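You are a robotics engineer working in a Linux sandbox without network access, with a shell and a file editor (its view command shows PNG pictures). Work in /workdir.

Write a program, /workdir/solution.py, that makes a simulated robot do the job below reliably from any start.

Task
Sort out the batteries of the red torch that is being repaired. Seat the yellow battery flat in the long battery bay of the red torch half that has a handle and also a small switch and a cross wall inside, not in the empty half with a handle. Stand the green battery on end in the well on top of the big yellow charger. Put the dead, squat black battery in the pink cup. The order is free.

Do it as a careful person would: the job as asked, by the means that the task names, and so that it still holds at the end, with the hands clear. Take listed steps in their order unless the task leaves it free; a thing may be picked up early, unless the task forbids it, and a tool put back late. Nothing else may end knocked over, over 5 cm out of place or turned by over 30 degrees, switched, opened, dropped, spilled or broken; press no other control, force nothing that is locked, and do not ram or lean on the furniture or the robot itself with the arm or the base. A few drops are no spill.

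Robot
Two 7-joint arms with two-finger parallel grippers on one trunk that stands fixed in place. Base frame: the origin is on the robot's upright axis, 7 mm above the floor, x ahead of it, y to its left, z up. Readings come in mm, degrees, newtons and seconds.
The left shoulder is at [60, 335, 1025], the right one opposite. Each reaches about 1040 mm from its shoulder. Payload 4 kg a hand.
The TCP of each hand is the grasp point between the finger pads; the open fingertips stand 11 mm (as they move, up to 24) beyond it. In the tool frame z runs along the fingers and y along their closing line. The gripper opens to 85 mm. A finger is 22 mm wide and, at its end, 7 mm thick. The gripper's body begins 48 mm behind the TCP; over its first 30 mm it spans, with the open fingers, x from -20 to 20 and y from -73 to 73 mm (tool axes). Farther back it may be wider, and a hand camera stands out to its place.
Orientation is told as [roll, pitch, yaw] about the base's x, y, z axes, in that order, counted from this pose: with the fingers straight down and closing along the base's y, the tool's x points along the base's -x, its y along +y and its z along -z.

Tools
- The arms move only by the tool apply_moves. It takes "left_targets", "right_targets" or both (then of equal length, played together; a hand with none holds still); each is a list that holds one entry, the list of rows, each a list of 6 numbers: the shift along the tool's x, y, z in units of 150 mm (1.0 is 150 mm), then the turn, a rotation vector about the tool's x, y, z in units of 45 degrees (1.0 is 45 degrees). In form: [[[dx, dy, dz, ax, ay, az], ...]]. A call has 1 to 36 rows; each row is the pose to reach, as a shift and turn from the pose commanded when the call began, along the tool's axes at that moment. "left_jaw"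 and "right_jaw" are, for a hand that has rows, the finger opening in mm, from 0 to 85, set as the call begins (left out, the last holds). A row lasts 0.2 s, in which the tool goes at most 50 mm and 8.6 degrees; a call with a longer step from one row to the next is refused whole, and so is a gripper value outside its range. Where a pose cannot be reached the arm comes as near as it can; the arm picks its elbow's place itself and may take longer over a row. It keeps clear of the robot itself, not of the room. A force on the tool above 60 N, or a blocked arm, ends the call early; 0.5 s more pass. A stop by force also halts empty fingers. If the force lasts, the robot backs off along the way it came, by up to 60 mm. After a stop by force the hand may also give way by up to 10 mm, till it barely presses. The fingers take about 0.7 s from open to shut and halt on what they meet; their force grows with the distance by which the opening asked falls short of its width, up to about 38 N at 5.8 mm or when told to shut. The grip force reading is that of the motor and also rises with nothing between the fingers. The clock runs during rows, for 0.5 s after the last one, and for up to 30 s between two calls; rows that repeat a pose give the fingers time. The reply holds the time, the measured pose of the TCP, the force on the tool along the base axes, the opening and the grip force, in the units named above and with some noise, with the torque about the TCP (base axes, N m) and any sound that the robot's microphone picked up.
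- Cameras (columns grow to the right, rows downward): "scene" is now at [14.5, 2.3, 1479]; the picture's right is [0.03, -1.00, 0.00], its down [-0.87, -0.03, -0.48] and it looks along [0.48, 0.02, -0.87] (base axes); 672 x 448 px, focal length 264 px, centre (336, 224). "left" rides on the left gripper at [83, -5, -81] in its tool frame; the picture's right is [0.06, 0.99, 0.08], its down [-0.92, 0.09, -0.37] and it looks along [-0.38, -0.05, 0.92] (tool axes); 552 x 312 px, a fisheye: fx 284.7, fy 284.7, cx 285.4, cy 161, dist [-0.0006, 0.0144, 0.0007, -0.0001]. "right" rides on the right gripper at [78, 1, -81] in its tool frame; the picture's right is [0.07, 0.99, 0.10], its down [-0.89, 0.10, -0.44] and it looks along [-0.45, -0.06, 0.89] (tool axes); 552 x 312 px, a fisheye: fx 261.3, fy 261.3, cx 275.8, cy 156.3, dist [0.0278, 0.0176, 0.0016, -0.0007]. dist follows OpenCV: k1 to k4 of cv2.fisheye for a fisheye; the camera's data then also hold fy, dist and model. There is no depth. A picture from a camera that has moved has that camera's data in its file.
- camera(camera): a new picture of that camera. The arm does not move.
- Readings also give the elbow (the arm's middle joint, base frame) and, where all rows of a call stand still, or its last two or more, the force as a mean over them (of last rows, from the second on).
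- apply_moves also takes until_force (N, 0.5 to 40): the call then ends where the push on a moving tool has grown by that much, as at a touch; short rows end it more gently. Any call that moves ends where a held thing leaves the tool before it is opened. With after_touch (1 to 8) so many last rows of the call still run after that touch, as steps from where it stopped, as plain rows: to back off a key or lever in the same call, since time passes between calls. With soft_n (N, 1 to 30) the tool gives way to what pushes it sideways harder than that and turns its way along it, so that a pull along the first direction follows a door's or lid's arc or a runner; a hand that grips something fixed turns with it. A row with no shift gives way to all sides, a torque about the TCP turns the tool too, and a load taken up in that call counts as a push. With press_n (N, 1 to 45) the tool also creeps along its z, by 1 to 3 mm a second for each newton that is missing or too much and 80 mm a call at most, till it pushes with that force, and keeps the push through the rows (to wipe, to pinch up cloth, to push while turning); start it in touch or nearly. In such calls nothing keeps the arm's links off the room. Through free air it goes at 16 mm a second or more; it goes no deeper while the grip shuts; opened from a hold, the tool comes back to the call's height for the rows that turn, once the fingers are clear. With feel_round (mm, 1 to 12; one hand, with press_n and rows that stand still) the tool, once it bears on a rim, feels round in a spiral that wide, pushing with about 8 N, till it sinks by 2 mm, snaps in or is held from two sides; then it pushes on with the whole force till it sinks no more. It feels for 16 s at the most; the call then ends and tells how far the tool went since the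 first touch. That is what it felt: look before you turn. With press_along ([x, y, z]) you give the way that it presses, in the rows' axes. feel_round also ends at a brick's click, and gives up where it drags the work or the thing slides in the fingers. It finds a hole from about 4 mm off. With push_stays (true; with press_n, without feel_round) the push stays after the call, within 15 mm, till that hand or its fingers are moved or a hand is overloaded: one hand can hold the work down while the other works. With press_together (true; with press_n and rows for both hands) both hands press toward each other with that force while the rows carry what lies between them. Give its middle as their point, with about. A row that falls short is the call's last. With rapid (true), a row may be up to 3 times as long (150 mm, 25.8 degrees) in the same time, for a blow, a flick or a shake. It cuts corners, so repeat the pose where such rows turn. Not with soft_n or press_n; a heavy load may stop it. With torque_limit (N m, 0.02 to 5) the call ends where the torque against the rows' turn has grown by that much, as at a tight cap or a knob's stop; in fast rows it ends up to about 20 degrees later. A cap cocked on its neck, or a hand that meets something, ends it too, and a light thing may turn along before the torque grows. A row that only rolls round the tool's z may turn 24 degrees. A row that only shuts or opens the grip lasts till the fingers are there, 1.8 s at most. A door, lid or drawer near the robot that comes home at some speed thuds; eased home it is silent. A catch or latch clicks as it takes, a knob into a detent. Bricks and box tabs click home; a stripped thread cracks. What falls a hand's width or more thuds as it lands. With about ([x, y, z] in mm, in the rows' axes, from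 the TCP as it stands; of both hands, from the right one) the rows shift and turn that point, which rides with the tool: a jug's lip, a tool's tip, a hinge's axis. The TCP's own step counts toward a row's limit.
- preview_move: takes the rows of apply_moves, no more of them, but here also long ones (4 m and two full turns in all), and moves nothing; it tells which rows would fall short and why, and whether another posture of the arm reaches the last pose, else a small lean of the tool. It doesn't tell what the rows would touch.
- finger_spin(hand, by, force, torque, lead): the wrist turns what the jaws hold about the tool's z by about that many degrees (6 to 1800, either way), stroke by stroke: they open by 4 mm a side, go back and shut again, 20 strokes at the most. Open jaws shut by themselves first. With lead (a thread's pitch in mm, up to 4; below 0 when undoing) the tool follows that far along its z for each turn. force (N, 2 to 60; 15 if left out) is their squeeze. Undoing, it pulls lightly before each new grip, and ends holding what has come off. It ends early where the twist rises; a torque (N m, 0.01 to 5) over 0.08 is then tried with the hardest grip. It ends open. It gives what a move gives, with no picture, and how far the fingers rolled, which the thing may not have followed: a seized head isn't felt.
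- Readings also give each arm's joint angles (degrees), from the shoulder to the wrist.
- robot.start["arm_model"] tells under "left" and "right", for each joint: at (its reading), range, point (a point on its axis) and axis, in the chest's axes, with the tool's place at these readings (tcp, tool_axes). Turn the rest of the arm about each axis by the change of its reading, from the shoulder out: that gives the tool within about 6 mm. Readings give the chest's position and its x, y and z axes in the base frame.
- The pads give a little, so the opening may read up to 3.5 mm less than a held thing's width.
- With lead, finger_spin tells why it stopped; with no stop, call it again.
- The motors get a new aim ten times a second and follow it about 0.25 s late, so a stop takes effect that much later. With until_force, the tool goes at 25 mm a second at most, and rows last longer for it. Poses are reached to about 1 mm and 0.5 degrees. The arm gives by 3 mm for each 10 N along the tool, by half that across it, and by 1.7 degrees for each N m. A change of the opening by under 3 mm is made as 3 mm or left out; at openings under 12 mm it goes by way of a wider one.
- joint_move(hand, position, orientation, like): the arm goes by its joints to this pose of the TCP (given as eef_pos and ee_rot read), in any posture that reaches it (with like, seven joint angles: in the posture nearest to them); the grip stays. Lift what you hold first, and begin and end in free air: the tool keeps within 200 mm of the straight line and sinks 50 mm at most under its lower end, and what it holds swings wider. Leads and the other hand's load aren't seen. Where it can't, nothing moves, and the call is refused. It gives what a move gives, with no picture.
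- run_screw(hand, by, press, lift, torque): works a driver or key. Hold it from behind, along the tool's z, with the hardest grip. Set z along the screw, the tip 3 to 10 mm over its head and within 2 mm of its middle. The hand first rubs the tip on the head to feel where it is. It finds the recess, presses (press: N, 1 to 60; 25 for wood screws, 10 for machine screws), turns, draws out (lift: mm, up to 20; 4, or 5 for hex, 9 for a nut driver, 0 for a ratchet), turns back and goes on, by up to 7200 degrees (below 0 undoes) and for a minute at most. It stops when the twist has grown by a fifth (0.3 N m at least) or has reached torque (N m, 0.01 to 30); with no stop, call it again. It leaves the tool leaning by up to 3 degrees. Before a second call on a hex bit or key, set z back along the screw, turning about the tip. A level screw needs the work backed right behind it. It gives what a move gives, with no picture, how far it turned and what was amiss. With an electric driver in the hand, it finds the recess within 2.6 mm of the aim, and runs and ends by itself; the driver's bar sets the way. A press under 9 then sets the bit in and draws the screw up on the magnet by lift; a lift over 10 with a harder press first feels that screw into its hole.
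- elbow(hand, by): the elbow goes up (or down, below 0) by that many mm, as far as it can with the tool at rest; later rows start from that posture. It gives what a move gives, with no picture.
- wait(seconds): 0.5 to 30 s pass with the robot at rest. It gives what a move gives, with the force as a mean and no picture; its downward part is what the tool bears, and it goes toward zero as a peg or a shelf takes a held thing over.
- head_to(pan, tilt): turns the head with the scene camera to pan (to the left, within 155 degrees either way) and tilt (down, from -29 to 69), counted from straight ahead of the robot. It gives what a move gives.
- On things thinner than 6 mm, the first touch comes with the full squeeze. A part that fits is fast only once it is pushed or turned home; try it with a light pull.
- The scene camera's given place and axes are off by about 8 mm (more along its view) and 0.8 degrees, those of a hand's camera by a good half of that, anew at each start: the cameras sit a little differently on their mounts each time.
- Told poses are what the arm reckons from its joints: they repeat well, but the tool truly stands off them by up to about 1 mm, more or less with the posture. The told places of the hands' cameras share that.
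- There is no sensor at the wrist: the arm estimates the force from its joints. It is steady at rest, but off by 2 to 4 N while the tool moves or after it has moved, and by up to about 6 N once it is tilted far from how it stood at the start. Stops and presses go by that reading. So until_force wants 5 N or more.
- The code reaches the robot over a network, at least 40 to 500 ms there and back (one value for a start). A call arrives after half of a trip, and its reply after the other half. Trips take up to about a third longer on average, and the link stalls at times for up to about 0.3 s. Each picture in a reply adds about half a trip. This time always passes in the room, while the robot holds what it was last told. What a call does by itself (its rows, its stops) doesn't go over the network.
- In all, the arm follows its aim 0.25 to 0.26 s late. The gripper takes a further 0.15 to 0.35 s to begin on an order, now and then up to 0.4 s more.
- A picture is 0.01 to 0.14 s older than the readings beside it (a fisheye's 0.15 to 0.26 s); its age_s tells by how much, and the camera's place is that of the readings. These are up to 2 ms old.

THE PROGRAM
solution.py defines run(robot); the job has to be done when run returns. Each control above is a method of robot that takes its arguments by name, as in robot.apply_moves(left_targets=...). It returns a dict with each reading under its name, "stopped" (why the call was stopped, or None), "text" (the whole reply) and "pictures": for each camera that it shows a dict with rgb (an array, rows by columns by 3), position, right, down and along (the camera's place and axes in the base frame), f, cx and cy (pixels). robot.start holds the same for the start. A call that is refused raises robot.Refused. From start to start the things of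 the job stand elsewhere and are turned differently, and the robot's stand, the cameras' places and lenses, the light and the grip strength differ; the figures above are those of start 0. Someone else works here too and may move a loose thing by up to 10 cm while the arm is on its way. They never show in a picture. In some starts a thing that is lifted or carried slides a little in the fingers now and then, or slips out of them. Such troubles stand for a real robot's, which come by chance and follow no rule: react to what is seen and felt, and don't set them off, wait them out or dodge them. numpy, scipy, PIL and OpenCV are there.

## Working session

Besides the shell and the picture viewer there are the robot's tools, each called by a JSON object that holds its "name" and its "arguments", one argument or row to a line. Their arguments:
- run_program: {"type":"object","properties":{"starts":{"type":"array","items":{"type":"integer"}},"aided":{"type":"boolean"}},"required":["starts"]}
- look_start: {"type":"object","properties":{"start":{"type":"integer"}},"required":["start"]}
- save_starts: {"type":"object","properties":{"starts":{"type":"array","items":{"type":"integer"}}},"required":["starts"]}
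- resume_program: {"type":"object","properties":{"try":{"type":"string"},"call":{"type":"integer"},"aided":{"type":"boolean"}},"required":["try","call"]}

Start 0 reads:
t: 0.0
left_eef_pos: [409.7, 208.6, 1081.5]
left_ee_rot: [0.0, 0.0, 0.0]
left_force: [0.0, 0.0, 0.0]
left_ft_torque: [0.0, 0.0, 0.0]
left_grip_width: 85.1
left_grip_force: 0.1
left_joint angles: [2.7, 9.1, -19.3, 90.5, 3.0, 80.8, 157.7]
left_elbow: [125.1, 333.0, 1441.1]
right_eef_pos: [449.3, -97.7, 1082.3]
right_ee_rot: [0.0, 0.0, -0.1]
right_force: [0.0, 0.0, 0.0]
right_ft_torque: [0.0, 0.0, 0.0]
right_grip_width: 85.1
right_grip_force: 0.0
right_joint angles: [17.2, 20.9, -20.4, 75.4, 7.2, 84.9, 142.9]
right_elbow: [203.1, -291.9, 1419.0]
chest position: [-0.0, 0.1, 1024.7]
chest axes: [[1.0, 0.0, 0.0], [0.0, 1.0, 0.0], [0.0, 0.0, 1.0]]
head pan, tilt: [1.8, 61.0]
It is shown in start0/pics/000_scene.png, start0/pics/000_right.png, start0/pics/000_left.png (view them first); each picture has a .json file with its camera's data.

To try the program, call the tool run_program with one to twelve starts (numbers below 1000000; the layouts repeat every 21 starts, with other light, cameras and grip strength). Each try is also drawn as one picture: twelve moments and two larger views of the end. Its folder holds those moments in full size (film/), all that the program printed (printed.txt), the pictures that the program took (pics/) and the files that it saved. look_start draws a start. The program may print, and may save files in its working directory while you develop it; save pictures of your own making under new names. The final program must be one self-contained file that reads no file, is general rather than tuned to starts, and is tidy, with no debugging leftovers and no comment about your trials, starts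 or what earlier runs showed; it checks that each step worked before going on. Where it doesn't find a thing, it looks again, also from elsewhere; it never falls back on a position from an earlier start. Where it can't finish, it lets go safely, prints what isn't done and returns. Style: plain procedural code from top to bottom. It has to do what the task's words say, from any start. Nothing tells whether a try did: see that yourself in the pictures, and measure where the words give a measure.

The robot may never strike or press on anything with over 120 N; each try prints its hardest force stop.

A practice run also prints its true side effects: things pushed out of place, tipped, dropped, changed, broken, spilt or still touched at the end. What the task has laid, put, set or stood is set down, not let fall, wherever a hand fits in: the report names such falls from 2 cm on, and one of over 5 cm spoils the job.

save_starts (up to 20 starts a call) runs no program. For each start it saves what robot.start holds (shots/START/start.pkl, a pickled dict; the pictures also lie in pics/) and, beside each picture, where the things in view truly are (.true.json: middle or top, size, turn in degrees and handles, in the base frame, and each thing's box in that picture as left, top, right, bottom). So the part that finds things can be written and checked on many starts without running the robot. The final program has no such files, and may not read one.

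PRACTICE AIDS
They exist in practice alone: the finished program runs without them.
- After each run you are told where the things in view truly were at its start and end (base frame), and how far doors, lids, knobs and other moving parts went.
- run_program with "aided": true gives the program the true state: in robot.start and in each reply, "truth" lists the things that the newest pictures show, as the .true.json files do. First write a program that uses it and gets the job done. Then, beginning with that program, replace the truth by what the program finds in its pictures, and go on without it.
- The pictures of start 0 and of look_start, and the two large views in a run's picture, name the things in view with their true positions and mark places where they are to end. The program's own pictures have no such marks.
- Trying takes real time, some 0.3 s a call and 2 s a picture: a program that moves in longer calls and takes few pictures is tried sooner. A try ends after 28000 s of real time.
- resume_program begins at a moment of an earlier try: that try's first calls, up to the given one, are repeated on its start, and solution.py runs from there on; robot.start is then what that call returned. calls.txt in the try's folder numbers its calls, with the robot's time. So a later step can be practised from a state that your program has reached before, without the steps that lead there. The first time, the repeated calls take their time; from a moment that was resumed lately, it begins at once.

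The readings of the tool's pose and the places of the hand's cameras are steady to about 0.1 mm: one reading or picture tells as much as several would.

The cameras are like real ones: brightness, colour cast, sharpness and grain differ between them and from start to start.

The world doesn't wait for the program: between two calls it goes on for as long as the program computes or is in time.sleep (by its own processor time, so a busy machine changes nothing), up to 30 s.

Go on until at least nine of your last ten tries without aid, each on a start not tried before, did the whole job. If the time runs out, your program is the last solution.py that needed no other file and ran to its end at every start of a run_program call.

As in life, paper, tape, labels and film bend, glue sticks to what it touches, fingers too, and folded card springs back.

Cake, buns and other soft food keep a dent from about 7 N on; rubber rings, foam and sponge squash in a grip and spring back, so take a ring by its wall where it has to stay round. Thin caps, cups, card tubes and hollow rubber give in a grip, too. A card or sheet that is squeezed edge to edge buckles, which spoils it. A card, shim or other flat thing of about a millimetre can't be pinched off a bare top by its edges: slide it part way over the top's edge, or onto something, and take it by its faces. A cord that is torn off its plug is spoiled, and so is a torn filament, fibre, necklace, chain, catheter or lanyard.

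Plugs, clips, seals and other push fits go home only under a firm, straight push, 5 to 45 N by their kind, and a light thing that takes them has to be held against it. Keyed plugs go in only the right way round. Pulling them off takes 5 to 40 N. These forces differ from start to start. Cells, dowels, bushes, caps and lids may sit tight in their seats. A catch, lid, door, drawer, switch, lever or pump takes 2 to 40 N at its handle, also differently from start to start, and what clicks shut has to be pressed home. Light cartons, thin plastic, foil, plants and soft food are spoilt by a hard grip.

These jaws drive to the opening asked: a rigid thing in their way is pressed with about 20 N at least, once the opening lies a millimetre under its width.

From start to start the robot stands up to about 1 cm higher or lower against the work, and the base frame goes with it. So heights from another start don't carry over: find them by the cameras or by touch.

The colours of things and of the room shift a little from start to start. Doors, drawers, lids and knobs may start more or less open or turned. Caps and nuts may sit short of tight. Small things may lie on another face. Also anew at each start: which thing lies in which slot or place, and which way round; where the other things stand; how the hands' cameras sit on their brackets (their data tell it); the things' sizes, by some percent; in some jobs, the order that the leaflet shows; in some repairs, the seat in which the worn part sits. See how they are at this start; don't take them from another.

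```bash
cd /workdir; ls -laR . | head -50; for f in start0/pics/*.json; do echo $f; cat $f; echo; done; nproc; free -g; python3 -c "import cv2, scipy, numpy; print(cv2.__version__, scipy.__version__, numpy.__version__)"; python3 --version; pip list 2>/dev/null
```

```text
.:
total 16
drwxr-xr-x  4 agent agent 4096 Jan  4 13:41 .
drwxr-xr-x 22 root  root  4096 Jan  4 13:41 ..
drwxr-xr-x  2 agent agent 4096 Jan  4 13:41 pics
drwxr-xr-x  3 agent agent 4096 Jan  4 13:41 start0

./pics:
total 8
drwxr-xr-x 2 agent agent 4096 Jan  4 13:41 .
drwxr-xr-x 4 agent agent 4096 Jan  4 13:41 ..

./start0:
total 12
drwxr-xr-x 3 agent agent 4096 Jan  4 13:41 .
drwxr-xr-x 4 agent agent 4096 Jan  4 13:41 ..
drwxr-xr-x 2 agent agent 4096 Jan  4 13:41 pics

./start0/pics:
total 1020
drwxr-xr-x 2 agent agent   4096 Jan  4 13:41 .
drwxr-xr-x 3 agent agent   4096 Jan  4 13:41 ..
-rw-r--r-- 1 agent agent    275 Jan  1  1970 000_left.json
-rw-r--r-- 1 agent agent 283380 Jan  1  1970 000_left.png
-rw-r--r-- 1 agent agent    273 Jan  1  1970 000_right.json
-rw-r--r-- 1 agent agent 294232 Jan  1  1970 000_right.png
-rw-r--r-- 1 agent agent    192 Jan  1  1970 000_scene.json
-rw-r--r-- 1 agent agent 441132 Jan  1  1970 000_scene.png
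start0/pics/000_left.json
{"position": [326.7, 204.0, 1161.0], "right": [-0.0596, 0.9949, -0.0807], "down": [0.9236, 0.0857, 0.3736], "along": [0.3787, -0.0523, -0.9241], "f": 284.7, "cx": 285.4, "cy": 161.0, "fy": 284.7, "dist": [-0.0006, 0.0144, 0.0007, -0.0001], "model": "fisheye", "age_s": 0.182}
start0/pics/000_right.json
{"position": [371.1, -96.8, 1163.3], "right": [-0.0642, 0.9931, -0.0982], "down": [0.8913, 0.1013, 0.4421], "along": [0.4489, -0.0592, -0.8916], "f": 261.3, "cx": 275.8, "cy": 156.3, "fy": 261.3, "dist": [0.0278, 0.0176, 0.0016, -0.0007], "model": "fisheye", "age_s": 0.18}
start0/pics/000_scene.json
{"position": [14.5, 2.3, 1479.0], "right": [0.0319, -0.9995, 0.0], "down": [-0.8745, -0.0279, -0.4843], "along": [0.484, 0.0155, -0.8749], "f": 264.5, "cx": 336.0, "cy": 224.0, "age_s": 0.054}
2
               total        used        free      shared  buff/cache   available
Mem:               3           0           3           0           0           3
Swap:              0           0           0
4.12.0 1.16.1 2.3.5
Python 3.13.15
```

View /workdir/start0/pics/000_scene.png

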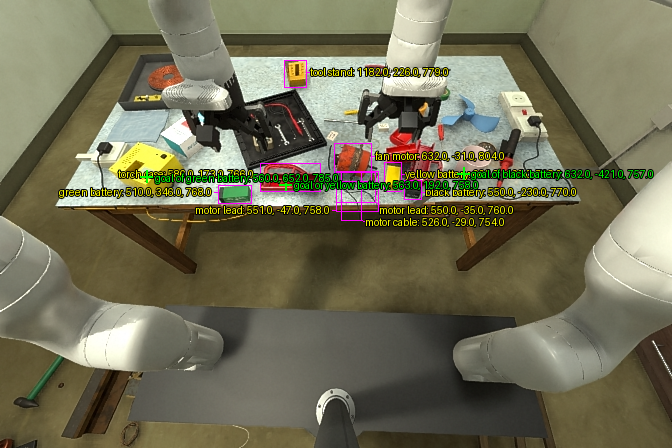

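View /workdir/start0/pics/000_right.png

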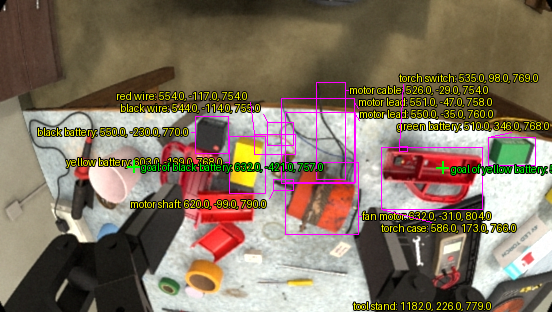

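View /workdir/start0/pics/000_left.png

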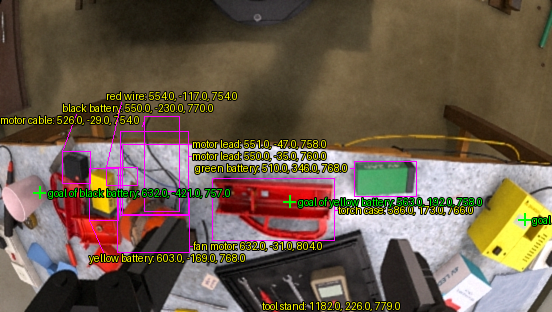

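{"name": "save_starts", "arguments": {
  "starts": [0,1,2,3,4,5,6,7,8,9,10,11,12,13,14,15,16,17,18,19]
}}

```text
shots/0: start.pkl, pics/000_scene.true.json, pics/000_right.true.json, pics/000_left.true.json
shots/1: start.pkl, pics/000_scene.true.json, pics/000_right.true.json, pics/000_left.true.json
shots/2: start.pkl, pics/000_scene.true.json, pics/000_right.true.json, pics/000_left.true.json
shots/3: start.pkl, pics/000_scene.true.json, pics/000_right.true.json, pics/000_left.true.json
shots/4: start.pkl, pics/000_scene.true.json, pics/000_right.true.json, pics/000_left.true.json
shots/5: start.pkl, pics/000_scene.true.json, pics/000_right.true.json, pics/000_left.true.json
shots/6: start.pkl, pics/000_scene.true.json, pics/000_right.true.json, pics/000_left.true.json
shots/7: start.pkl, pics/000_scene.true.json, pics/000_right.true.json, pics/000_left.true.json
shots/8: start.pkl, pics/000_scene.true.json, pics/000_right.true.json, pics/000_left.true.json
shots/9: start.pkl, pics/000_scene.true.json, pics/000_right.true.json, pics/000_left.true.json
shots/10: start.pkl, pics/000_scene.true.json, pics/000_right.true.json, pics/000_left.true.json
shots/11: start.pkl, pics/000_scene.true.json, pics/000_right.true.json, pics/000_left.true.json
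shots/12: start.pkl, pics/000_scene.true.json, pics/000_right.true.json, pics/000_left.true.json
shots/13: start.pkl, pics/000_scene.true.json, pics/000_right.true.json, pics/000_left.true.json
shots/14: start.pkl, pics/000_scene.true.json, pics/000_right.true.json, pics/000_left.true.json
shots/15: start.pkl, pics/000_scene.true.json, pics/000_right.true.json, pics/000_left.true.json
shots/16: start.pkl, pics/000_scene.true.json, pics/000_right.true.json, pics/000_left.true.json
shots/17: start.pkl, pics/000_scene.true.json, pics/000_right.true.json, pics/000_left.true.json
shots/18: start.pkl, pics/000_scene.true.json, pics/000_right.true.json, pics/000_left.true.json
shots/19: start.pkl, pics/000_scene.true.json, pics/000_right.true.json, pics/000_left.true.json
```

{"name": "look_start", "arguments": {
  "start": 1
}}

```text
t: 0.0
left_eef_pos: [417.0, 348.8, 1103.2]
left_ee_rot: [0.1, 0.0, 0.1]
left_force: [0.0, 0.0, 0.0]
left_ft_torque: [0.0, 0.0, 0.0]
left_grip_width: 85.1
left_grip_force: 0.0
left_joint angles: [112.1, -26.4, 85.6, 91.1, 26.4, 91.1, 153.4]
left_elbow: [139.0, 494.0, 1404.0]
right_eef_pos: [368.9, -72.0, 1132.6]
right_ee_rot: [-0.2, -0.2, 0.1]
right_force: [0.0, 0.0, 0.0]
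right_ft_torque: [0.0, 0.0, 0.0]
right_grip_width: 85.1
right_grip_force: 0.1
right_joint angles: [38.3, 12.1, -2.0, 76.8, 0.7, 91.1, 139.8]
right_elbow: [133.0, -280.1, 1436.1]
chest position: [-0.1, 0.0, 1024.9]
chest axes: [[1.0, 0.0, 0.0], [0.0, 1.0, 0.0], [0.0, 0.0, 1.0]]
head pan, tilt: [12.1, 59.8]
pictures: runs/002_start1/pics/000_scene.png, runs/002_start1/pics/000_right.png, runs/002_start1/pics/000_left.png
```

```bash
cd /workdir; ls shots/0 shots/0/pics; for f in shots/0/pics/*.true.json; do echo $f; cat $f; echo; done; python3 -c "
import pickle
d=pickle.load(open('shots/0/start.pkl','rb'))
for k,v in d.items():
    if k=='pictures':
        for c,p in v.items(): print(c,{a:(b if a!='rgb' else b.shape) for a,b in p.items()})
    else: print(k,repr(v))
"
```

```text
shots/0:
pics
start.pkl

shots/0/pics:
000_left.json
000_left.png
000_left.true.json
000_right.json
000_right.png
000_right.true.json
000_scene.json
000_scene.png
000_scene.true.json
shots/0/pics/000_left.true.json
{"time_s": 0.0, "things": [{"name": "yellow battery", "centre": [603.0, -169.0, 768.0], "size": [95.0, 44.0, 30.0], "yaw": -9.0, "tilt": 0, "foot_top_z": [753.0, 783.0], "box": [89, 168, 118, 220]}, {"name": "torch battery bay", "top": [563.0, 192.0, 758.0], "size": [98.0, 48.0], "yaw": -87.0}, {"name": "green battery", "centre": [510.0, 346.0, 768.0], "size": [95.0, 44.0, 30.0], "yaw": 98.0, "tilt": 0, "foot_top_z": [753.0, 783.0], "box": [354, 161, 416, 196]}, {"name": "charger well", "top": [560.0, 652.0, 785.0], "size": [36.0, 50.0], "yaw": 67.0}, {"name": "tool stand", "centre": [1182.0, 226.0, 779.0], "size": [207.0, 108.0, 52.0], "yaw": -176.0, "tilt": 0, "foot_top_z": [753.0, 805.0], "box": [262, 357, 297, 375]}, {"name": "black battery", "centre": [550.0, -230.0, 770.0], "size":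 [47.0, 50.0, 34.0], "yaw": -98.0, "tilt": 0, "foot_top_z": [753.0, 787.0], "box": [62, 151, 90, 183]}, {"name": "heap s cup", "top": [632.0, -421.0, 757.0], "size": [50.0, 50.0], "yaw": -99.0}, {"name": "motor shaft", "centre": [620.0, -99.0, 790.0], "moves": "turns", "axis": [-0.18, -0.96, -0.2], "pivot": [620.0, -96.0, 790.0], "now": 0.0, "shut_open": [0.0, 360.0]}, {"name": "fan motor", "centre": [632.0, -31.0, 804.0], "size": [107.0, 97.0, 97.0], "yaw": -100.0, "tilt": 12, "foot_top_z": [746.0, 862.0], "box": [117, 191, 189, 252]}, {"name": "black wire", "centre": [544.0, -114.0, 755.0], "corners": [[561.0, -114.0, 754.0], [518.0, -95.0, 754.0], [518.0, -95.0, 754.0], [564.0, -134.0, 754.0]], "top_z": 757.0}, {"name": "motor lead", "centre": [550.0, -35.0, 760.0], "corners": [[609.0, 12.0, 778.0], [569.0, 19.0, 757.0], [501.0, -109.0, 754.0], [501.0, -109.0, 754.0]], "top_z": 778.0, "box": [122, 144, 188, 214]}, {"name": "motor cable", "centre": [526.0, -29.0, 754.0], "corners": [[606.0, 1.0, 776.0], [606.0, 1.0, 776.0], [455.0, -61.0, 723.0], [455.0, -61.0, 723.0]], "top_z": 776.0, "box": [144, 116, 179, 211]}, {"name": "motor lead", "centre": [551.0, -47.0, 758.0], "corners": [[610.0, 18.0, 779.0], [578.0, 19.0, 756.0], [484.0, -118.0, 736.0], [484.0, -118.0, 736.0]], "top_z": 779.0, "box": [120, 131, 188, 215]}, {"name": "red wire", "centre": [554.0, -117.0, 754.0], "corners": [[576.0, -90.0, 755.0], [565.0, -89.0, 755.0], [550.0, -158.0, 754.0], [550.0, -158.0, 754.0]], "top_z": 755.0, "box": [106, 167, 137, 185]}, {"name": "torch switch", "centre": [535.0, 98.0, 769.0], "handles": [[535.0, 98.0, 769.0]], "moves": "slides", "axis": [0.05, -1.0, 0.0], "now": 0.0, "shut_open": [0.0, 8.0]}, {"name": "torch case", "centre": [586.0, 173.0, 766.0], "size": [190.0, 101.0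, 26.0], "yaw": -87.0, "tilt": 0, "foot_top_z": [753.0, 779.0], "box": [212, 178, 334, 240]}]}
shots/0/pics/000_right.true.json
{"time_s": 0.0, "things": [{"name": "yellow battery", "centre": [603.0, -169.0, 768.0], "size": [95.0, 44.0, 30.0], "yaw": -9.0, "tilt": 0, "foot_top_z": [753.0, 783.0], "box": [229, 136, 265, 193]}, {"name": "torch battery bay", "top": [563.0, 192.0, 758.0], "size": [98.0, 48.0], "yaw": -87.0}, {"name": "green battery", "centre": [510.0, 346.0, 768.0], "size": [95.0, 44.0, 30.0], "yaw": 98.0, "tilt": 0, "foot_top_z": [753.0, 783.0], "box": [488, 137, 535, 165]}, {"name": "charger well", "top": [560.0, 652.0, 785.0], "size": [36.0, 50.0], "yaw": 67.0}, {"name": "tool stand", "centre": [1182.0, 226.0, 779.0], "size": [207.0, 108.0, 52.0], "yaw": -176.0, "tilt": 0, "foot_top_z": [753.0, 805.0], "box": [353, 315, 375, 343]}, {"name": "black battery", "centre": [550.0, -230.0, 770.0], "size": [47.0, 50.0, 34.0], "yaw": -98.0, "tilt": 0, "foot_top_z": [753.0, 787.0], "box": [195, 116, 228, 153]}, {"name": "heap s cup", "top": [632.0, -421.0, 757.0], "size": [50.0, 50.0], "yaw": -99.0}, {"name": "motor shaft", "centre": [620.0, -99.0, 790.0], "moves": "turns", "axis": [-0.18, -0.96, -0.2], "pivot": [620.0, -96.0, 790.0], "now": 0.0, "shut_open": [0.0, 360.0], "box": [273, 179, 293, 190]}, {"name": "fan motor", "centre": [632.0, -31.0, 804.0], "size": [107.0, 97.0, 97.0], "yaw": -100.0, "tilt": 12, "foot_top_z": [746.0, 862.0], "box": [285, 162, 358, 234]}, {"name": "black wire", "centre": [544.0, -114.0, 755.0], "corners": [[561.0, -114.0, 754.0], [518.0, -95.0, 754.0], [518.0, -95.0, 754.0], [564.0, -134.0, 754.0]], "top_z": 757.0, "box": [267, 122, 293, 145]}, {"name": "motor lead", "centre": [550.0, -35.0, 760.0], "corners": [[609.0, 12.0, 778.0],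 [569.0, 19.0, 757.0], [501.0, -109.0, 754.0], [501.0, -109.0, 754.0]], "top_z": 778.0, "box": [285, 112, 355, 182]}, {"name": "motor cable", "centre": [526.0, -29.0, 754.0], "corners": [[606.0, 1.0, 776.0], [606.0, 1.0, 776.0], [455.0, -61.0, 723.0], [455.0, -61.0, 723.0]], "top_z": 776.0, "box": [316, 82, 345, 179]}, {"name": "motor lead", "centre": [551.0, -47.0, 758.0], "corners": [[610.0, 18.0, 779.0], [578.0, 19.0, 756.0], [484.0, -118.0, 736.0], [484.0, -118.0, 736.0]], "top_z": 779.0, "box": [281, 98, 354, 183]}, {"name": "red wire", "centre": [554.0, -117.0, 754.0], "corners": [[576.0, -90.0, 755.0], [565.0, -89.0, 755.0], [550.0, -158.0, 754.0], [550.0, -158.0, 754.0]], "top_z": 755.0, "box": [254, 134, 295, 154]}, {"name": "torch switch", "centre": [535.0, 98.0, 769.0], "handles": [[535.0, 98.0, 769.0]], "moves": "slides", "axis": [0.05, -1.0, 0.0], "now": 0.0, "shut_open": [0.0, 8.0], "box": [399, 146, 407, 151]}, {"name": "torch case", "centre": [586.0, 173.0, 766.0], "size": [190.0, 101.0, 26.0], "yaw": -87.0, "tilt": 0, "foot_top_z": [753.0, 779.0], "box": [381, 147, 482, 209]}]}
shots/0/pics/000_scene.true.json
{"time_s": 0.0, "things": [{"name": "yellow battery", "centre": [603.0, -169.0, 768.0], "size": [95.0, 44.0, 30.0], "yaw": -9.0, "tilt": 0, "foot_top_z": [753.0, 783.0], "box": [384, 162, 401, 191]}, {"name": "torch battery bay", "top": [563.0, 192.0, 758.0], "size": [98.0, 48.0], "yaw": -87.0}, {"name": "green battery", "centre": [510.0, 346.0, 768.0], "size": [95.0, 44.0, 30.0], "yaw": 98.0, "tilt": 0, "foot_top_z": [753.0, 783.0], "box": [218, 185, 251, 203]}, {"name": "charger well", "top": [560.0, 652.0, 785.0], "size": [36.0, 50.0], "yaw": 67.0}, {"name": "tool stand", "centre": [1182.0, 226.0, 779.0], "size": [207.0, 108.0, 52.0], "yaw": -176.0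, "tilt": 0, "foot_top_z": [753.0, 805.0], "box": [284, 60, 306, 87]}, {"name": "black battery", "centre": [550.0, -230.0, 770.0], "size": [47.0, 50.0, 34.0], "yaw": -98.0, "tilt": 0, "foot_top_z": [753.0, 787.0], "box": [404, 180, 421, 199]}, {"name": "heap s cup", "top": [632.0, -421.0, 757.0], "size": [50.0, 50.0], "yaw": -99.0}, {"name": "motor shaft", "centre": [620.0, -99.0, 790.0], "moves": "turns", "axis": [-0.18, -0.96, -0.2], "pivot": [620.0, -96.0, 790.0], "now": 0.0, "shut_open": [0.0, 360.0]}, {"name": "fan motor", "centre": [632.0, -31.0, 804.0], "size": [107.0, 97.0, 97.0], "yaw": -100.0, "tilt": 12, "foot_top_z": [746.0, 862.0], "box": [334, 143, 371, 181]}, {"name": "black wire", "centre": [544.0, -114.0, 755.0], "corners": [[561.0, -114.0, 754.0], [518.0, -95.0, 754.0], [518.0, -95.0, 754.0], [564.0, -134.0, 754.0]], "top_z": 757.0}, {"name": "motor lead", "centre": [550.0, -35.0, 760.0], "corners": [[609.0, 12.0, 778.0], [569.0, 19.0, 757.0], [501.0, -109.0, 754.0], [501.0, -109.0, 754.0]], "top_z": 778.0, "box": [336, 172, 375, 202]}, {"name": "motor cable", "centre": [526.0, -29.0, 754.0], "corners": [[606.0, 1.0, 776.0], [606.0, 1.0, 776.0], [455.0, -61.0, 723.0], [455.0, -61.0, 723.0]], "top_z": 776.0, "box": [341, 172, 361, 220]}, {"name": "motor lead", "centre": [551.0, -47.0, 758.0], "corners": [[610.0, 18.0, 779.0], [578.0, 19.0, 756.0], [484.0, -118.0, 736.0], [484.0, -118.0, 736.0]], "top_z": 779.0, "box": [336, 171, 378, 211]}, {"name": "red wire", "centre": [554.0, -117.0, 754.0], "corners": [[576.0, -90.0, 755.0], [565.0, -89.0, 755.0], [550.0, -158.0, 754.0], [550.0, -158.0, 754.0]], "top_z": 755.0}, {"name": "torch switch", "centre": [535.0, 98.0, 769.0], "handles": [[535.0, 98.0, 769.0]], "moves": "slides", "axis": [0.05, -1.0, 0.0], "now":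 0.0, "shut_open": [0.0, 8.0]}, {"name": "torch case", "centre": [586.0, 173.0, 766.0], "size": [190.0, 101.0, 26.0], "yaw": -87.0, "tilt": 0, "foot_top_z": [753.0, 779.0], "box": [260, 163, 320, 191]}]}
stopped None
text 't: 0.0\nleft_eef_pos: [409.7, 208.6, 1081.5]\nleft_ee_rot: [0.0, 0.0, 0.0]\nleft_force: [0.0, 0.0, 0.0]\nleft_ft_torque: [0.0, 0.0, 0.0]\nleft_grip_width: 85.1\nleft_grip_force: 0.1\nleft_joint angles: [2.7, 9.1, -19.3, 90.5, 3.0, 80.8, 157.7]\nleft_elbow: [125.1, 333.0, 1441.1]\nright_eef_pos: [449.3, -97.7, 1082.3]\nright_ee_rot: [0.0, 0.0, -0.1]\nright_force: [0.0, 0.0, 0.0]\nright_ft_torque: [0.0, 0.0, 0.0]\nright_grip_width: 85.1\nright_grip_force: 0.0\nright_joint angles: [17.2, 20.9, -20.4, 75.4, 7.2, 84.9, 142.9]\nright_elbow: [203.1, -291.9, 1419.0]\nchest position: [-0.0, 0.1, 1024.7]\nchest axes: [[1.0, 0.0, 0.0], [0.0, 1.0, 0.0], [0.0, 0.0, 1.0]]\nhead pan, tilt: [1.8, 61.0]'
t 0.0
left_eef_pos [409.7, 208.6, 1081.5]
left_ee_rot [0.0, 0.0, 0.0]
left_force [0.0, 0.0, 0.0]
left_ft_torque [0.0, 0.0, 0.0]
left_grip_width 85.1
left_grip_force 0.1
left_joint angles [2.7, 9.1, -19.3, 90.5, 3.0, 80.8, 157.7]
left_elbow [125.1, 333.0, 1441.1]
right_eef_pos [449.3, -97.7, 1082.3]
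right_ee_rot [0.0, 0.0, -0.1]
right_force [0.0, 0.0, 0.0]
right_ft_torque [0.0, 0.0, 0.0]
right_grip_width 85.1
right_grip_force 0.0
right_joint angles [17.2, 20.9, -20.4, 75.4, 7.2, 84.9, 142.9]
right_elbow [203.1, -291.9, 1419.0]
chest position [-0.0, 0.1, 1024.7]
chest axes [[1.0, 0.0, 0.0], [0.0, 1.0, 0.0], [0.0, 0.0, 1.0]]
head pan, tilt [1.8, 61.0]
scene {'position': array([  14.5,    2.3, 1479. ]), 'right': array([ 0.0319, -0.9995,  0.    ]), 'down': array([-0.8745, -0.0279, -0.4843]), 'along': array([ 0.484 ,  0.0155, -0.8749]), 'f': 264.5, 'cx': 336.0, 'cy': 224.0, 'age_s': 0.054, 'rgb': (448, 672, 3)}
right {'position': array([ 371.1,  -96.8, 1163.3]), 'right': array([-0.0642,  0.9931, -0.0982]), 'down': array([0.8913, 0.1013, 0.4421]), 'along': array([ 0.4489, -0.0592, -0.8916]), 'f': 261.3, 'cx': 275.8, 'cy': 156.3, 'fy': 261.3, 'dist': array([ 0.0278,  0.0176,  0.0016, -0.0007]), 'model': 'fisheye', 'age_s': 0.18, 'rgb': (312, 552, 3)}
left {'position': array([ 326.7,  204. , 1161. ]), 'right': array([-0.0596,  0.9949, -0.0807]), 'down': array([0.9236, 0.0857, 0.3736]), 'along': array([ 0.3787, -0.0523, -0.9241]), 'f': 284.7, 'cx': 285.4, 'cy': 161.0, 'fy': 284.7, 'dist': array([-0.0006,  0.0144,  0.0007, -0.0001]), 'model': 'fisheye', 'age_s': 0.182, 'rgb': (312, 552, 3)}
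arm_model {'left': {'at': [2.71, 9.11, -19.32, 90.53, 3.02, 80.82, 157.71], 'range': [[-175.0, 175.0], [-126.0, 126.0], [-175.0, 175.0], [2.0, 145.0], [-175.0, 175.0], [-117.0, 117.0], [-175.0, 175.0]], 'point': [[60.0, 330.0, -128.4], [60.3, 335.4, 0.0], [93.8, 340.2, 207.7], [124.7, 332.7, 415.8], [312.8, 248.7, 383.1], [409.5, 208.9, 366.3], [409.5, 208.6, 198.9]], 'axis': [[0.0, 0.0, -1.0], [0.0473, 0.9989, 0.0], [0.1581, -0.0075, 0.9874], [0.3709, 0.9272, -0.0524], [0.9136, -0.3745, -0.1585], [0.3792, 0.9253, -0.0004], [0.0008, -0.0008, -1.0]], 'slides': [False, False, False, False, False, False, False], 'tcp': [409.7, 208.5, 56.8], 'tool_axes': [[-1.0, 0.0, -0.0008], [0.0, 1.0, -0.0008], [0.0008, -0.0008, -1.0]]}, 'right': {'at': [17.19, 20.9, -20.44, 75.39, 7.19, 84.95, 142.91], 'range': [[-175.0, 175.0], [-126.0, 126.0], [-175.0, 175.0], [2.0, 145.0], [-175.0, 175.0], [-117.0, 117.0], [-175.0, 175.0]], 'point': [[60.0, -330.0, -128.4], [61.6, -335.1, 0.0], [135.2, -319.0, 196.5], [203.1, -291.8, 393.9], [365.1, -161.7, 376.4], [449.2, -98.0, 367.1], [449.2, -97.8, 199.6]], 'axis': [[0.0, 0.0, 1.0], [-0.2956, 0.9553, 0.0], [-0.3408, -0.1054, -0.9342], [-0.5887, 0.7987, 0.1246], [-0.7953, -0.5998, 0.0877], [-0.6022, 0.7984, -0.0001], [-0.0003, -0.0002, 1.0]], 'slides': [False, False, False, False, False, False, False], 'tcp': [449.2, -97.8, 57.6], 'tool_axes': [[-1.0, 0.0011, -0.0003], [0.0011, 1.0, 0.0002], [0.0003, 0.0002, -1.0]]}}
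```

View /workdir/runs/002_start1/pics/000_scene.png

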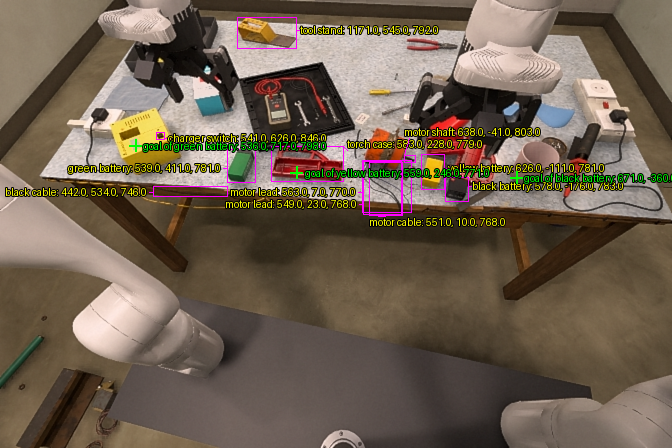

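```bash
cd /workdir; cat > tab.py <<'E'
import json,pickle,sys
names=['yellow battery','green battery','black battery','torch battery bay','torch case','torch switch','charger well','charger switch','heap s cup','fan motor']
T={}
alln=set()
for s in range(20):
    t={}
    for c in ['scene','left','right']:
        for x in json.load(open(f'shots/{s}/pics/000_{c}.true.json'))['things']:
            t[x['name']]=x; alln.add(x['name'])
    T[s]=t
print(alln)
for n in names:
    print(n)
    for s in range(20):
        x=T[s].get(n)
        if x: print('  ',s,*[f"{v}" for k,v in x.items() if k not in('name','box','moves','shut_open','handles')])
for s in range(20):
    d=pickle.load(open(f'shots/{s}/start.pkl','rb'))
    print(s,d['left_eef_pos'],d['right_eef_pos'],d['head pan, tilt'],[ (d['pictures'][c]['f'],d['pictures'][c]['rgb'].shape[:2],d['pictures'][c].get('model')) for c in ['scene','left','right']])
    print('     ',d['left_joint angles'],d['right_joint angles'])
E
python3 tab.py | sed 's/\.0\b//g'
```

```text
{'torch battery bay', 'mains cable', 'green battery', 'red wire', 'yellow wire', 'torch strap', 'black cable', 'motor cable', 'heap s cup', 'black battery', 'torn strap end', 'pink wire', 'motor shaft', 'charging board', 'fan motor', 'yellow battery', 'black wire', 'charger well', 'cable offcut', 'motor lead', 'torch case', 'torch switch', 'tool stand', 'charger switch', 'wooden block'}
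yellow battery
   0 [603, -169, 768] [95, 44, 30] -9 0 [753, 783]
   1 [626, -111, 781] [95, 44, 30] -5 0 [766, 796]
   2 [557, -319, 781] [95, 44, 30] -19 0 [766, 796]
   3 [590, -115, 781] [95, 44, 30] -7 0 [766, 796]
   4 [648, -133, 777] [95, 44, 30] -8 0 [762, 793]
   5 [634, -137, 775] [95, 44, 30] -7 0 [760, 790]
   6 [628, -245, 771] [95, 44, 30] -15 0 [756, 786]
   7 [654, -233, 772] [95, 44, 30] -11 0 [757, 787]
   8 [610, -264, 777] [95, 44, 30] -17 0 [762, 792]
   9 [619, -141, 776] [95, 44, 30] -7 0 [761, 792]
   10 [584, -169, 773] [95, 44, 30] -7 0 [758, 788]
   11 [609, -202, 777] [95, 44, 30] -13 0 [762, 793]
   12 [649, -157, 782] [95, 44, 30] -6 0 [767, 797]
   13 [536, -265, 772] [95, 44, 30] -17 0 [756, 787]
   14 [580, -143, 772] [95, 44, 30] -7 0 [757, 787]
   15 [659, -206, 766] [95, 44, 30] -7 0 [751, 781]
   16 [664, -168, 776] [95, 44, 30] -5 0 [761, 791]
   17 [612, -178, 779] [95, 44, 30] -9 0 [764, 794]
   18 [651, -105, 780] [95, 44, 30] -6 0 [765, 795]
   19 [643, -121, 771] [95, 44, 30] -6 0 [756, 786]
green battery
   0 [510, 346, 768] [95, 44, 30] 98 0 [753, 783]
   1 [539, 411, 781] [95, 44, 30] 2 0 [766, 796]
   2 [551, 193, 781] [95, 44, 30] -93 0 [766, 796]
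   3 [484, 395, 781] [95, 44, 30] 23 0 [766, 796]
   4 [573, 396, 777] [95, 44, 30] 4 0 [762, 793]
   5 [565, 384, 775] [95, 44, 30] 15 0 [760, 790]
   6 [604, 248, 771] [95, 44, 30] -18 0 [756, 786]
   7 [614, 288, 772] [95, 44, 30] 11 0 [757, 787]
   8 [629, 256, 777] [95, 44, 30] -5 0 [762, 792]
   9 [531, 338, 776] [95, 44, 30] -7 0 [761, 792]
   10 [499, 327, 773] [95, 44, 30] -31 0 [758, 788]
   11 [573, 287, 777] [95, 44, 30] 168 0 [762, 793]
   12 [536, 360, 782] [95, 44, 30] -159 0 [767, 797]
   13 [513, 291, 772] [95, 44, 30] -93 0 [756, 787]
   14 [509, 370, 772] [95, 44, 30] 8 0 [757, 787]
   15 [585, 311, 766] [95, 44, 30] -7 0 [751, 781]
   16 [570, 349, 776] [95, 44, 30] 15 0 [761, 791]
   17 [565, 326, 779] [95, 44, 30] -102 0 [764, 794]
   18 [564, 409, 780] [95, 44, 30] -3 0 [765, 795]
   19 [558, 396, 771] [95, 44, 30] -2 0 [756, 786]
black battery
   0 [550, -230, 770] [47, 50, 34] -98 0 [753, 787]
   1 [578, -176, 783] [47, 50, 34] -94 0 [766, 800]
   2 [495, -371, 783] [47, 50, 34] -108 0 [766, 800]
   3 [540, -178, 783] [47, 50, 34] -96 0 [766, 800]
   4 [597, -196, 779] [47, 50, 34] -97 0 [762, 796]
   5 [584, -201, 777] [47, 50, 34] -96 0 [760, 794]
   6 [570, -302, 773] [47, 50, 34] -104 0 [756, 790]
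   7 [599, -292, 774] [47, 50, 34] -100 0 [757, 791]
   8 [549, -317, 779] [47, 50, 34] -106 0 [762, 796]
   9 [569, -204, 778] [47, 50, 34] -96 0 [761, 795]
   10 [534, -232, 775] [47, 50, 34] -96 0 [758, 792]
   11 [552, -260, 779] [47, 50, 34] -102 0 [762, 796]
   12 [600, -222, 784] [47, 50, 34] -95 0 [767, 801]
   13 [475, -319, 773] [47, 50, 34] -106 0 [756, 790]
   14 [529, -206, 774] [47, 50, 34] -96 0 [757, 791]
   15 [609, -269, 768] [47, 50, 34] -96 0 [751, 785]
   16 [616, -233, 778] [47, 50, 34] -94 0 [761, 795]
   17 [559, -240, 781] [47, 50, 34] -98 0 [764, 798]
   18 [602, -170, 782] [47, 50, 34] -95 0 [765, 799]
   19 [594, -185, 773] [47, 50, 34] -95 0 [756, 790]
torch battery bay
   0 [563, 192, 758] [98, 48] -87
   1 [559, 246, 771] [98, 48] -83
   2 [578, 43, 771] [98, 48] -97
   3 [536, 244, 770] [98, 48] -85
   4 [598, 226, 767] [98, 48] -86
   5 [518, 243, 765] [98, 48] -78
   6 [621, 117, 761] [98, 48] -93
   7 [592, 157, 761] [98, 48] -97
   8 [621, 99, 766] [98, 48] -95
   9 [567, 218, 766] [98, 48] -85
   10 [530, 190, 763] [98, 48] -85
   11 [591, 160, 767] [98, 48] -91
   12 [588, 200, 771] [98, 48] -84
   13 [544, 98, 761] [98, 48] -95
   14 [528, 216, 762] [98, 48] -85
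   15 [605, 153, 756] [98, 48] -85
   16 [597, 189, 766] [98, 48] -83
   17 [574, 182, 769] [98, 48] -87
   18 [588, 252, 769] [98, 48] -84
   19 [583, 237, 761] [98, 48] -84
torch case
   0 [586, 173, 766] [190, 101, 26] -87 0 [753, 779]
   1 [583, 228, 779] [190, 101, 26] -83 0 [766, 792]
   2 [597, 20, 779] [190, 101, 26] -97 0 [766, 792]
   3 [559, 225, 779] [190, 101, 26] -85 0 [766, 792]
   4 [621, 208, 775] [190, 101, 26] -86 0 [762, 788]
   5 [543, 228, 773] [190, 101, 26] -78 0 [760, 786]
   6 [641, 96, 769] [190, 101, 26] -93 0 [756, 782]
   7 [610, 135, 770] [190, 101, 26] -97 0 [757, 783]
   9 [590, 199, 774] [190, 101, 26] -85 0 [761, 787]
   10 [553, 172, 771] [190, 101, 26] -85 0 [758, 784]
   13 [563, 76, 769] [190, 101, 26] -95 0 [756, 783]
   17 [596, 163, 777] [190, 101, 26] -87 0 [764, 790]
   18 [611, 234, 778] [190, 101, 26] -84 0 [765, 791]
torch switch
   0 [535, 98, 769] [0.05, -1, 0] 0
   3 [512, 149, 782] [0.09, -1, 0] 0
   7 [549, 70, 773] [-0.12, -0.99, 0] 0
   9 [542, 123, 777] [0.08, -1, 0] 0
   13 [504, 9, 773] [-0.09, -1, 0] 0
charger well
   0 [560, 652, 785] [36, 50] 67
   1 [536, 717, 798] [36, 50] 42
   2 [649, 426, 797] [36, 50] 100
   3 [551, 644, 797] [36, 50] -91
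   6 [665, 570, 787] [36, 50] -66
   7 [641, 525, 788] [36, 50] -122
   8 [670, 514, 792] [36, 50] 129
   10 [539, 603, 789] [36, 50] 72
   12 [614, 645, 798] [36, 50] -76
   14 [499, 619, 788] [36, 50] -171
   15 [597, 601, 782] [36, 50] -136
   16 [599, 635, 792] [36, 50] -160
   17 [603, 637, 795] [36, 50] -144
   18 [562, 676, 795] [36, 50] -36
   19 [539, 679, 787] [36, 50] -1
charger switch
   1 [541, 626, 846] [-0.69, 0.72, 0] 0
   9 [571, 574, 841] [0.97, 0.25, 0] 0
   13 [509, 495, 836] [0.4, 0.92, 0] 0
   18 [475, 652, 844] [0.57, 0.82, 0] 0
heap s cup
   0 [632, -421, 757] [50, 50] -99
   1 [671, -360, 770] [50, 50] -82
   2 [501, -594, 770] [50, 50] -82
   3 [593, -374, 770] [50, 50] -86
   4 [664, -385, 766] [50, 50] -69
   5 [642, -422, 764] [50, 50] -78
   6 [592, -527, 760] [50, 50] -107
   7 [658, -488, 761] [50, 50] -85
   8 [557, -544, 766] [50, 50] -107
   9 [640, -424, 765] [50, 50] -71
   10 [564, -433, 762] [50, 50] -82
   11 [613, -455, 766] [50, 50] -73
   12 [698, -407, 771] [50, 50] -103
   13 [496, -546, 760] [50, 50] -93
   14 [611, -394, 761] [50, 50] -81
   15 [680, -463, 755] [50, 50] -68
   16 [677, -429, 765] [50, 50] -75
   17 [618, -424, 768] [50, 50] -71
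   18 [699, -356, 769] [50, 50] -87
   19 [679, -363, 760] [50, 50] -86
fan motor
   0 [632, -31, 804] [107, 97, 97] -100 12 [746, 862]
   2 [609, -188, 817] [107, 97, 97] -110 12 [759, 875]
   3 [614, 24, 817] [107, 97, 97] -98 12 [758, 875]
   5 [657, 1, 811] [107, 97, 97] -98 12 [753, 870]
   6 [670, -111, 807] [107, 97, 97] -106 12 [749, 865]
   7 [688, -97, 808] [107, 97, 97] -102 12 [749, 866]
   9 [644, 1, 812] [107, 97, 97] -98 8 [756, 867]
   10 [608, -28, 809] [107, 97, 97] -98 10 [752, 865]
   11 [646, -67, 814] [107, 97, 97] -104 12 [755, 873]
   12 [670, -19, 818] [107, 97, 97] -97 12 [759, 877]
   13 [583, -131, 807] [107, 97, 97] -108 9 [751, 864]
   14 [607, 13, 804] [107, 97, 97] -99 6 [751, 858]
   15 [683, -67, 802] [107, 97, 97] -98 12 [744, 860]
   16 [683, -29, 812] [107, 97, 97] -96 12 [754, 871]
   17 [642, -41, 815] [107, 97, 97] -100 12 [757, 873]
   19 [665, 17, 807] [107, 97, 97] -97 12 [749, 866]
0 [409.7, 208.6, 1081.5] [449.3, -97.7, 1082.3] [1.8, 61] [(264.5, (448, 672), None), (284.7, (312, 552), 'fisheye'), (261.3, (312, 552), 'fisheye')]
      [2.7, 9.1, -19.3, 90.5, 3, 80.8, 157.7] [17.2, 20.9, -20.4, 75.4, 7.2, 84.9, 142.9]
1 [417, 348.8, 1103.2] [368.9, -72, 1132.6] [12.1, 59.8] [(321, (448, 672), None), (256.7, (312, 552), 'fisheye'), (271.4, (312, 552), 'fisheye')]
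      [112.1, -26.4, 85.6, 91.1, 26.4, 91.1, 153.4] [38.3, 12.1, -2, 76.8, 0.7, 91.1, 139.8]
2 [372.3, 56.1, 1160.3] [403.9, -218.6, 1166.6] [-10.4, 64.2] [(264, (448, 672), None), (289.7, (312, 552), 'fisheye'), (267, (312, 552), 'fisheye')]
      [41.1, 14.2, 0, 69, 0.1, 96.8, 138.9] [-24.8, 12.1, -54.9, 76, 9.9, 96.8, 151.8]
3 [443.8, 313.8, 1089] [451.8, -90.1, 1105.5] [13.7, 47.9] [(252.9, (448, 672), None), (267.8, (312, 552), 'fisheye'), (279.8, (312, 552), 'fisheye')]
      [-49.5, 31.1, -85.8, 86, 31, 91.2, 145.1] [17.7, 21.6, -21.5, 70.2, 7.8, 89.4, 142]
4 [407, 214.7, 1125.7] [367.1, -82.1, 1150.7] [10.1, 38.9] [(322.8, (448, 672), None), (251.9, (312, 552), 'fisheye'), (280, (312, 552), 'fisheye')]
      [-36.9, 24.9, -84.7, 82.8, 24.9, 94.2, 134.7] [33.6, 11.4, -6.7, 74.6, 1.3, 94.1, 139.9]
5 [373.9, 267.6, 1136.5] [453.5, -77.1, 1115.3] [10.8, 56.7] [(277.5, (448, 672), None), (265.1, (312, 552), 'fisheye'), (266.1, (312, 552), 'fisheye')]
      [-51.3, 33.1, -107.4, 87.7, 32.1, 101.4, 127.7] [21.4, 22.5, -18.4, 66.8, 7, 91.7, 141.8]
6 [427.4, 170.8, 1083.1] [415.6, -198.3, 1126] [1.2, 59.8] [(322.7, (448, 672), None), (284.3, (312, 552), 'fisheye'), (256.3, (312, 552), 'fisheye')]
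      [-5.5, 15.8, -38.5, 84.8, 9.8, 82.7, 146.7] [-12.1, 12.4, -41.4, 81, 8.2, 89.6, 151.2]
7 [429.5, 164.8, 1093.5] [432.9, -155.7, 1063.6] [-3.5, 40.6] [(309.8, (448, 672), None), (288.5, (312, 552), 'fisheye'), (298.5, (312, 552), 'fisheye')]
      [-0.6, 15.3, -33, 82.5, 8.3, 84.6, 147.8] [-6.9, 19.3, -44.6, 85.7, 13.7, 80.5, 141.6]
8 [363.8, 95.8, 1166.5] [347.2, -145.6, 1164.7] [-4.5, 60.8] [(334.7, (448, 672), None), (284.4, (312, 552), 'fisheye'), (287.2, (312, 552), 'fisheye')]
      [35.4, 9.8, -2.6, 73.5, 0.5, 96.6, 142.1] [19, 4.4, -15, 80.3, 1.2, 95.4, 146.2]
9 [485.4, 244.9, 1066.3] [358.3, -114.6, 1169.9] [-5.2, 56.3] [(291.5, (448, 672), None), (265.4, (312, 552), 'fisheye'), (273.6, (312, 552), 'fisheye')]
      [-31.5, 36.2, -78.4, 80.8, 35.4, 90.6, 136.3] [29.8, 7.9, -7.2, 75.3, 1, 96.9, 143.3]
10 [391.4, 241.3, 1147.5] [440.7, -132, 1131.3] [5.2, 63.8] [(344.7, (448, 672), None), (270.4, (312, 552), 'fisheye'), (295, (312, 552), 'fisheye')]
      [-11.4, 5.4, -29.3, 83, 2.6, 92.3, 162.3] [6.3, 18.5, -31.5, 71.4, 9.5, 92.6, 144]
11 [413.2, 201.1, 1115.1] [434.1, -150.5, 1081.8] [-8.6, 48.2] [(252.1, (448, 672), None), (288.2, (312, 552), 'fisheye'), (268.4, (312, 552), 'fisheye')]
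      [-1.7, 10.1, -26.4, 83.8, 4.4, 87.2, 155.4] [-5.2, 19.2, -43.7, 82.2, 13.2, 83.9, 141.7]
12 [411.6, 205.1, 1142.7] [427.7, -169.1, 1089.4] [11.3, 50.5] [(257.2, (448, 672), None), (284.1, (312, 552), 'fisheye'), (258.9, (312, 552), 'fisheye')]
      [-22.2, 14.1, -55.2, 78.7, 11.7, 93, 148.5] [-11.1, 17.8, -47.8, 83.4, 13.1, 84.6, 143.3]
13 [422.3, 182.9, 1076] [390.2, -244.2, 1142.2] [-7.9, 44.8] [(277.4, (448, 672), None), (278.6, (312, 552), 'fisheye'), (285.6, (312, 552), 'fisheye')]
      [-7.9, 14.6, -38.8, 87.5, 9.2, 81.1, 148.5] [-47.4, 22.1, -89.8, 83.6, 22.3, 95.8, 139.8]
14 [411.4, 206.3, 1153.9] [445.8, -111.6, 1080.1] [0.3, 54.2] [(256.3, (448, 672), None), (288, (312, 552), 'fisheye'), (289, (312, 552), 'fisheye')]
      [2.8, 9, -20.1, 77.5, 3.1, 94, 157.5] [13.4, 19.9, -23.7, 77.6, 8, 84, 143.4]
15 [408.3, 211.6, 1130.1] [413.5, -201.2, 1074.6] [11.6, 53.5] [(263.5, (448, 672), None), (285.6, (312, 552), 'fisheye'), (291.8, (312, 552), 'fisheye')]
      [-35.5, 24.5, -83.3, 81.6, 24.4, 94.9, 135.1] [-29.8, 20.7, -69, 89.8, 19.3, 82.8, 139.6]
16 [408, 210.1, 1164.4] [429.2, -165, 1109.2] [1.9, 52.3] [(297.4, (448, 672), None), (261.4, (312, 552), 'fisheye'), (263.8, (312, 552), 'fisheye')]
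      [-8.4, 9.9, -33.9, 75.6, 5.4, 96.1, 155.5] [-4.6, 16.1, -39.3, 79.7, 10.1, 87.7, 146.1]
17 [458.2, 293.9, 1112.2] [444.9, -115.4, 1129.7] [4.6, 55.3] [(323.1, (448, 672), None), (276.4, (312, 552), 'fisheye'), (269.5, (312, 552), 'fisheye')]
      [-42.9, 33.3, -86.7, 79.4, 33.6, 97, 141.4] [13.3, 19.3, -24.1, 69.4, 7.8, 92.9, 144.2]
18 [433.5, 327.4, 1092.1] [371, -60.9, 1152.9] [13.9, 55.9] [(337.3, (448, 672), None), (283.7, (312, 552), 'fisheye'), (278.8, (312, 552), 'fisheye')]
      [-52.6, 24.4, -78.7, 87.2, 23.9, 87.9, 154.1] [39.5, 13.4, -1.7, 71.4, 0.4, 95, 139]
19 [395.8, 233.5, 1144.5] [447.9, -101.3, 1057.9] [15.3, 62.5] [(285.7, (448, 672), None), (286, (312, 552), 'fisheye'), (287.7, (312, 552), 'fisheye')]
      [8.8, 5.1, -7.9, 83.1, 0.7, 91.8, 163.4] [12.9, 21.8, -26.1, 79.5, 9.3, 80.9, 141.2]
```

```bash
cd /workdir; mkdir -p v; cat > mont.py <<'E'
import pickle,cv2,numpy as np,sys
def load(s): return pickle.load(open(f'shots/{s}/start.pkl','rb'))
for c in ['left','right']:
  for k in range(2):
    ims=[load(s)['pictures'][c]['rgb'] for s in range(k*9,k*9+9)]
    m=np.vstack([np.hstack(ims[i:i+3]) for i in range(0,9,3)])
    cv2.imwrite(f'v/{c}{k}.png',m[...,::-1])
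# rectified scene
out=[]
for s in range(20):
    p=load(s)['pictures']['scene']
    xs=np.arange(900,400,-2.);ys=np.arange(900,-800,-2.)
    X,Y=np.meshgrid(xs,ys,indexing='ij')
    P=np.stack([X,Y,X*0+780],-1)-p['position']
    z=P@p['along'];u=P@p['right']/z*p['f']+p['cx'];v=P@p['down']/z*p['f']+p['cy']
    im=cv2.remap(p['rgb'],u.astype('f4'),v.astype('f4'),cv2.INTER_CUBIC)
    cv2.putText(im,str(s),(5,240),0,.8,(255,255,255),2)
    out.append(im)
for k in range(2):
    cv2.imwrite(f'v/scene{k}.png',np.vstack([np.hstack(out[i:i+2]) for i in range(k*10,k*10+10,2)])[...,::-1])
E
python3 mont.py
```

```text
(no output)
```

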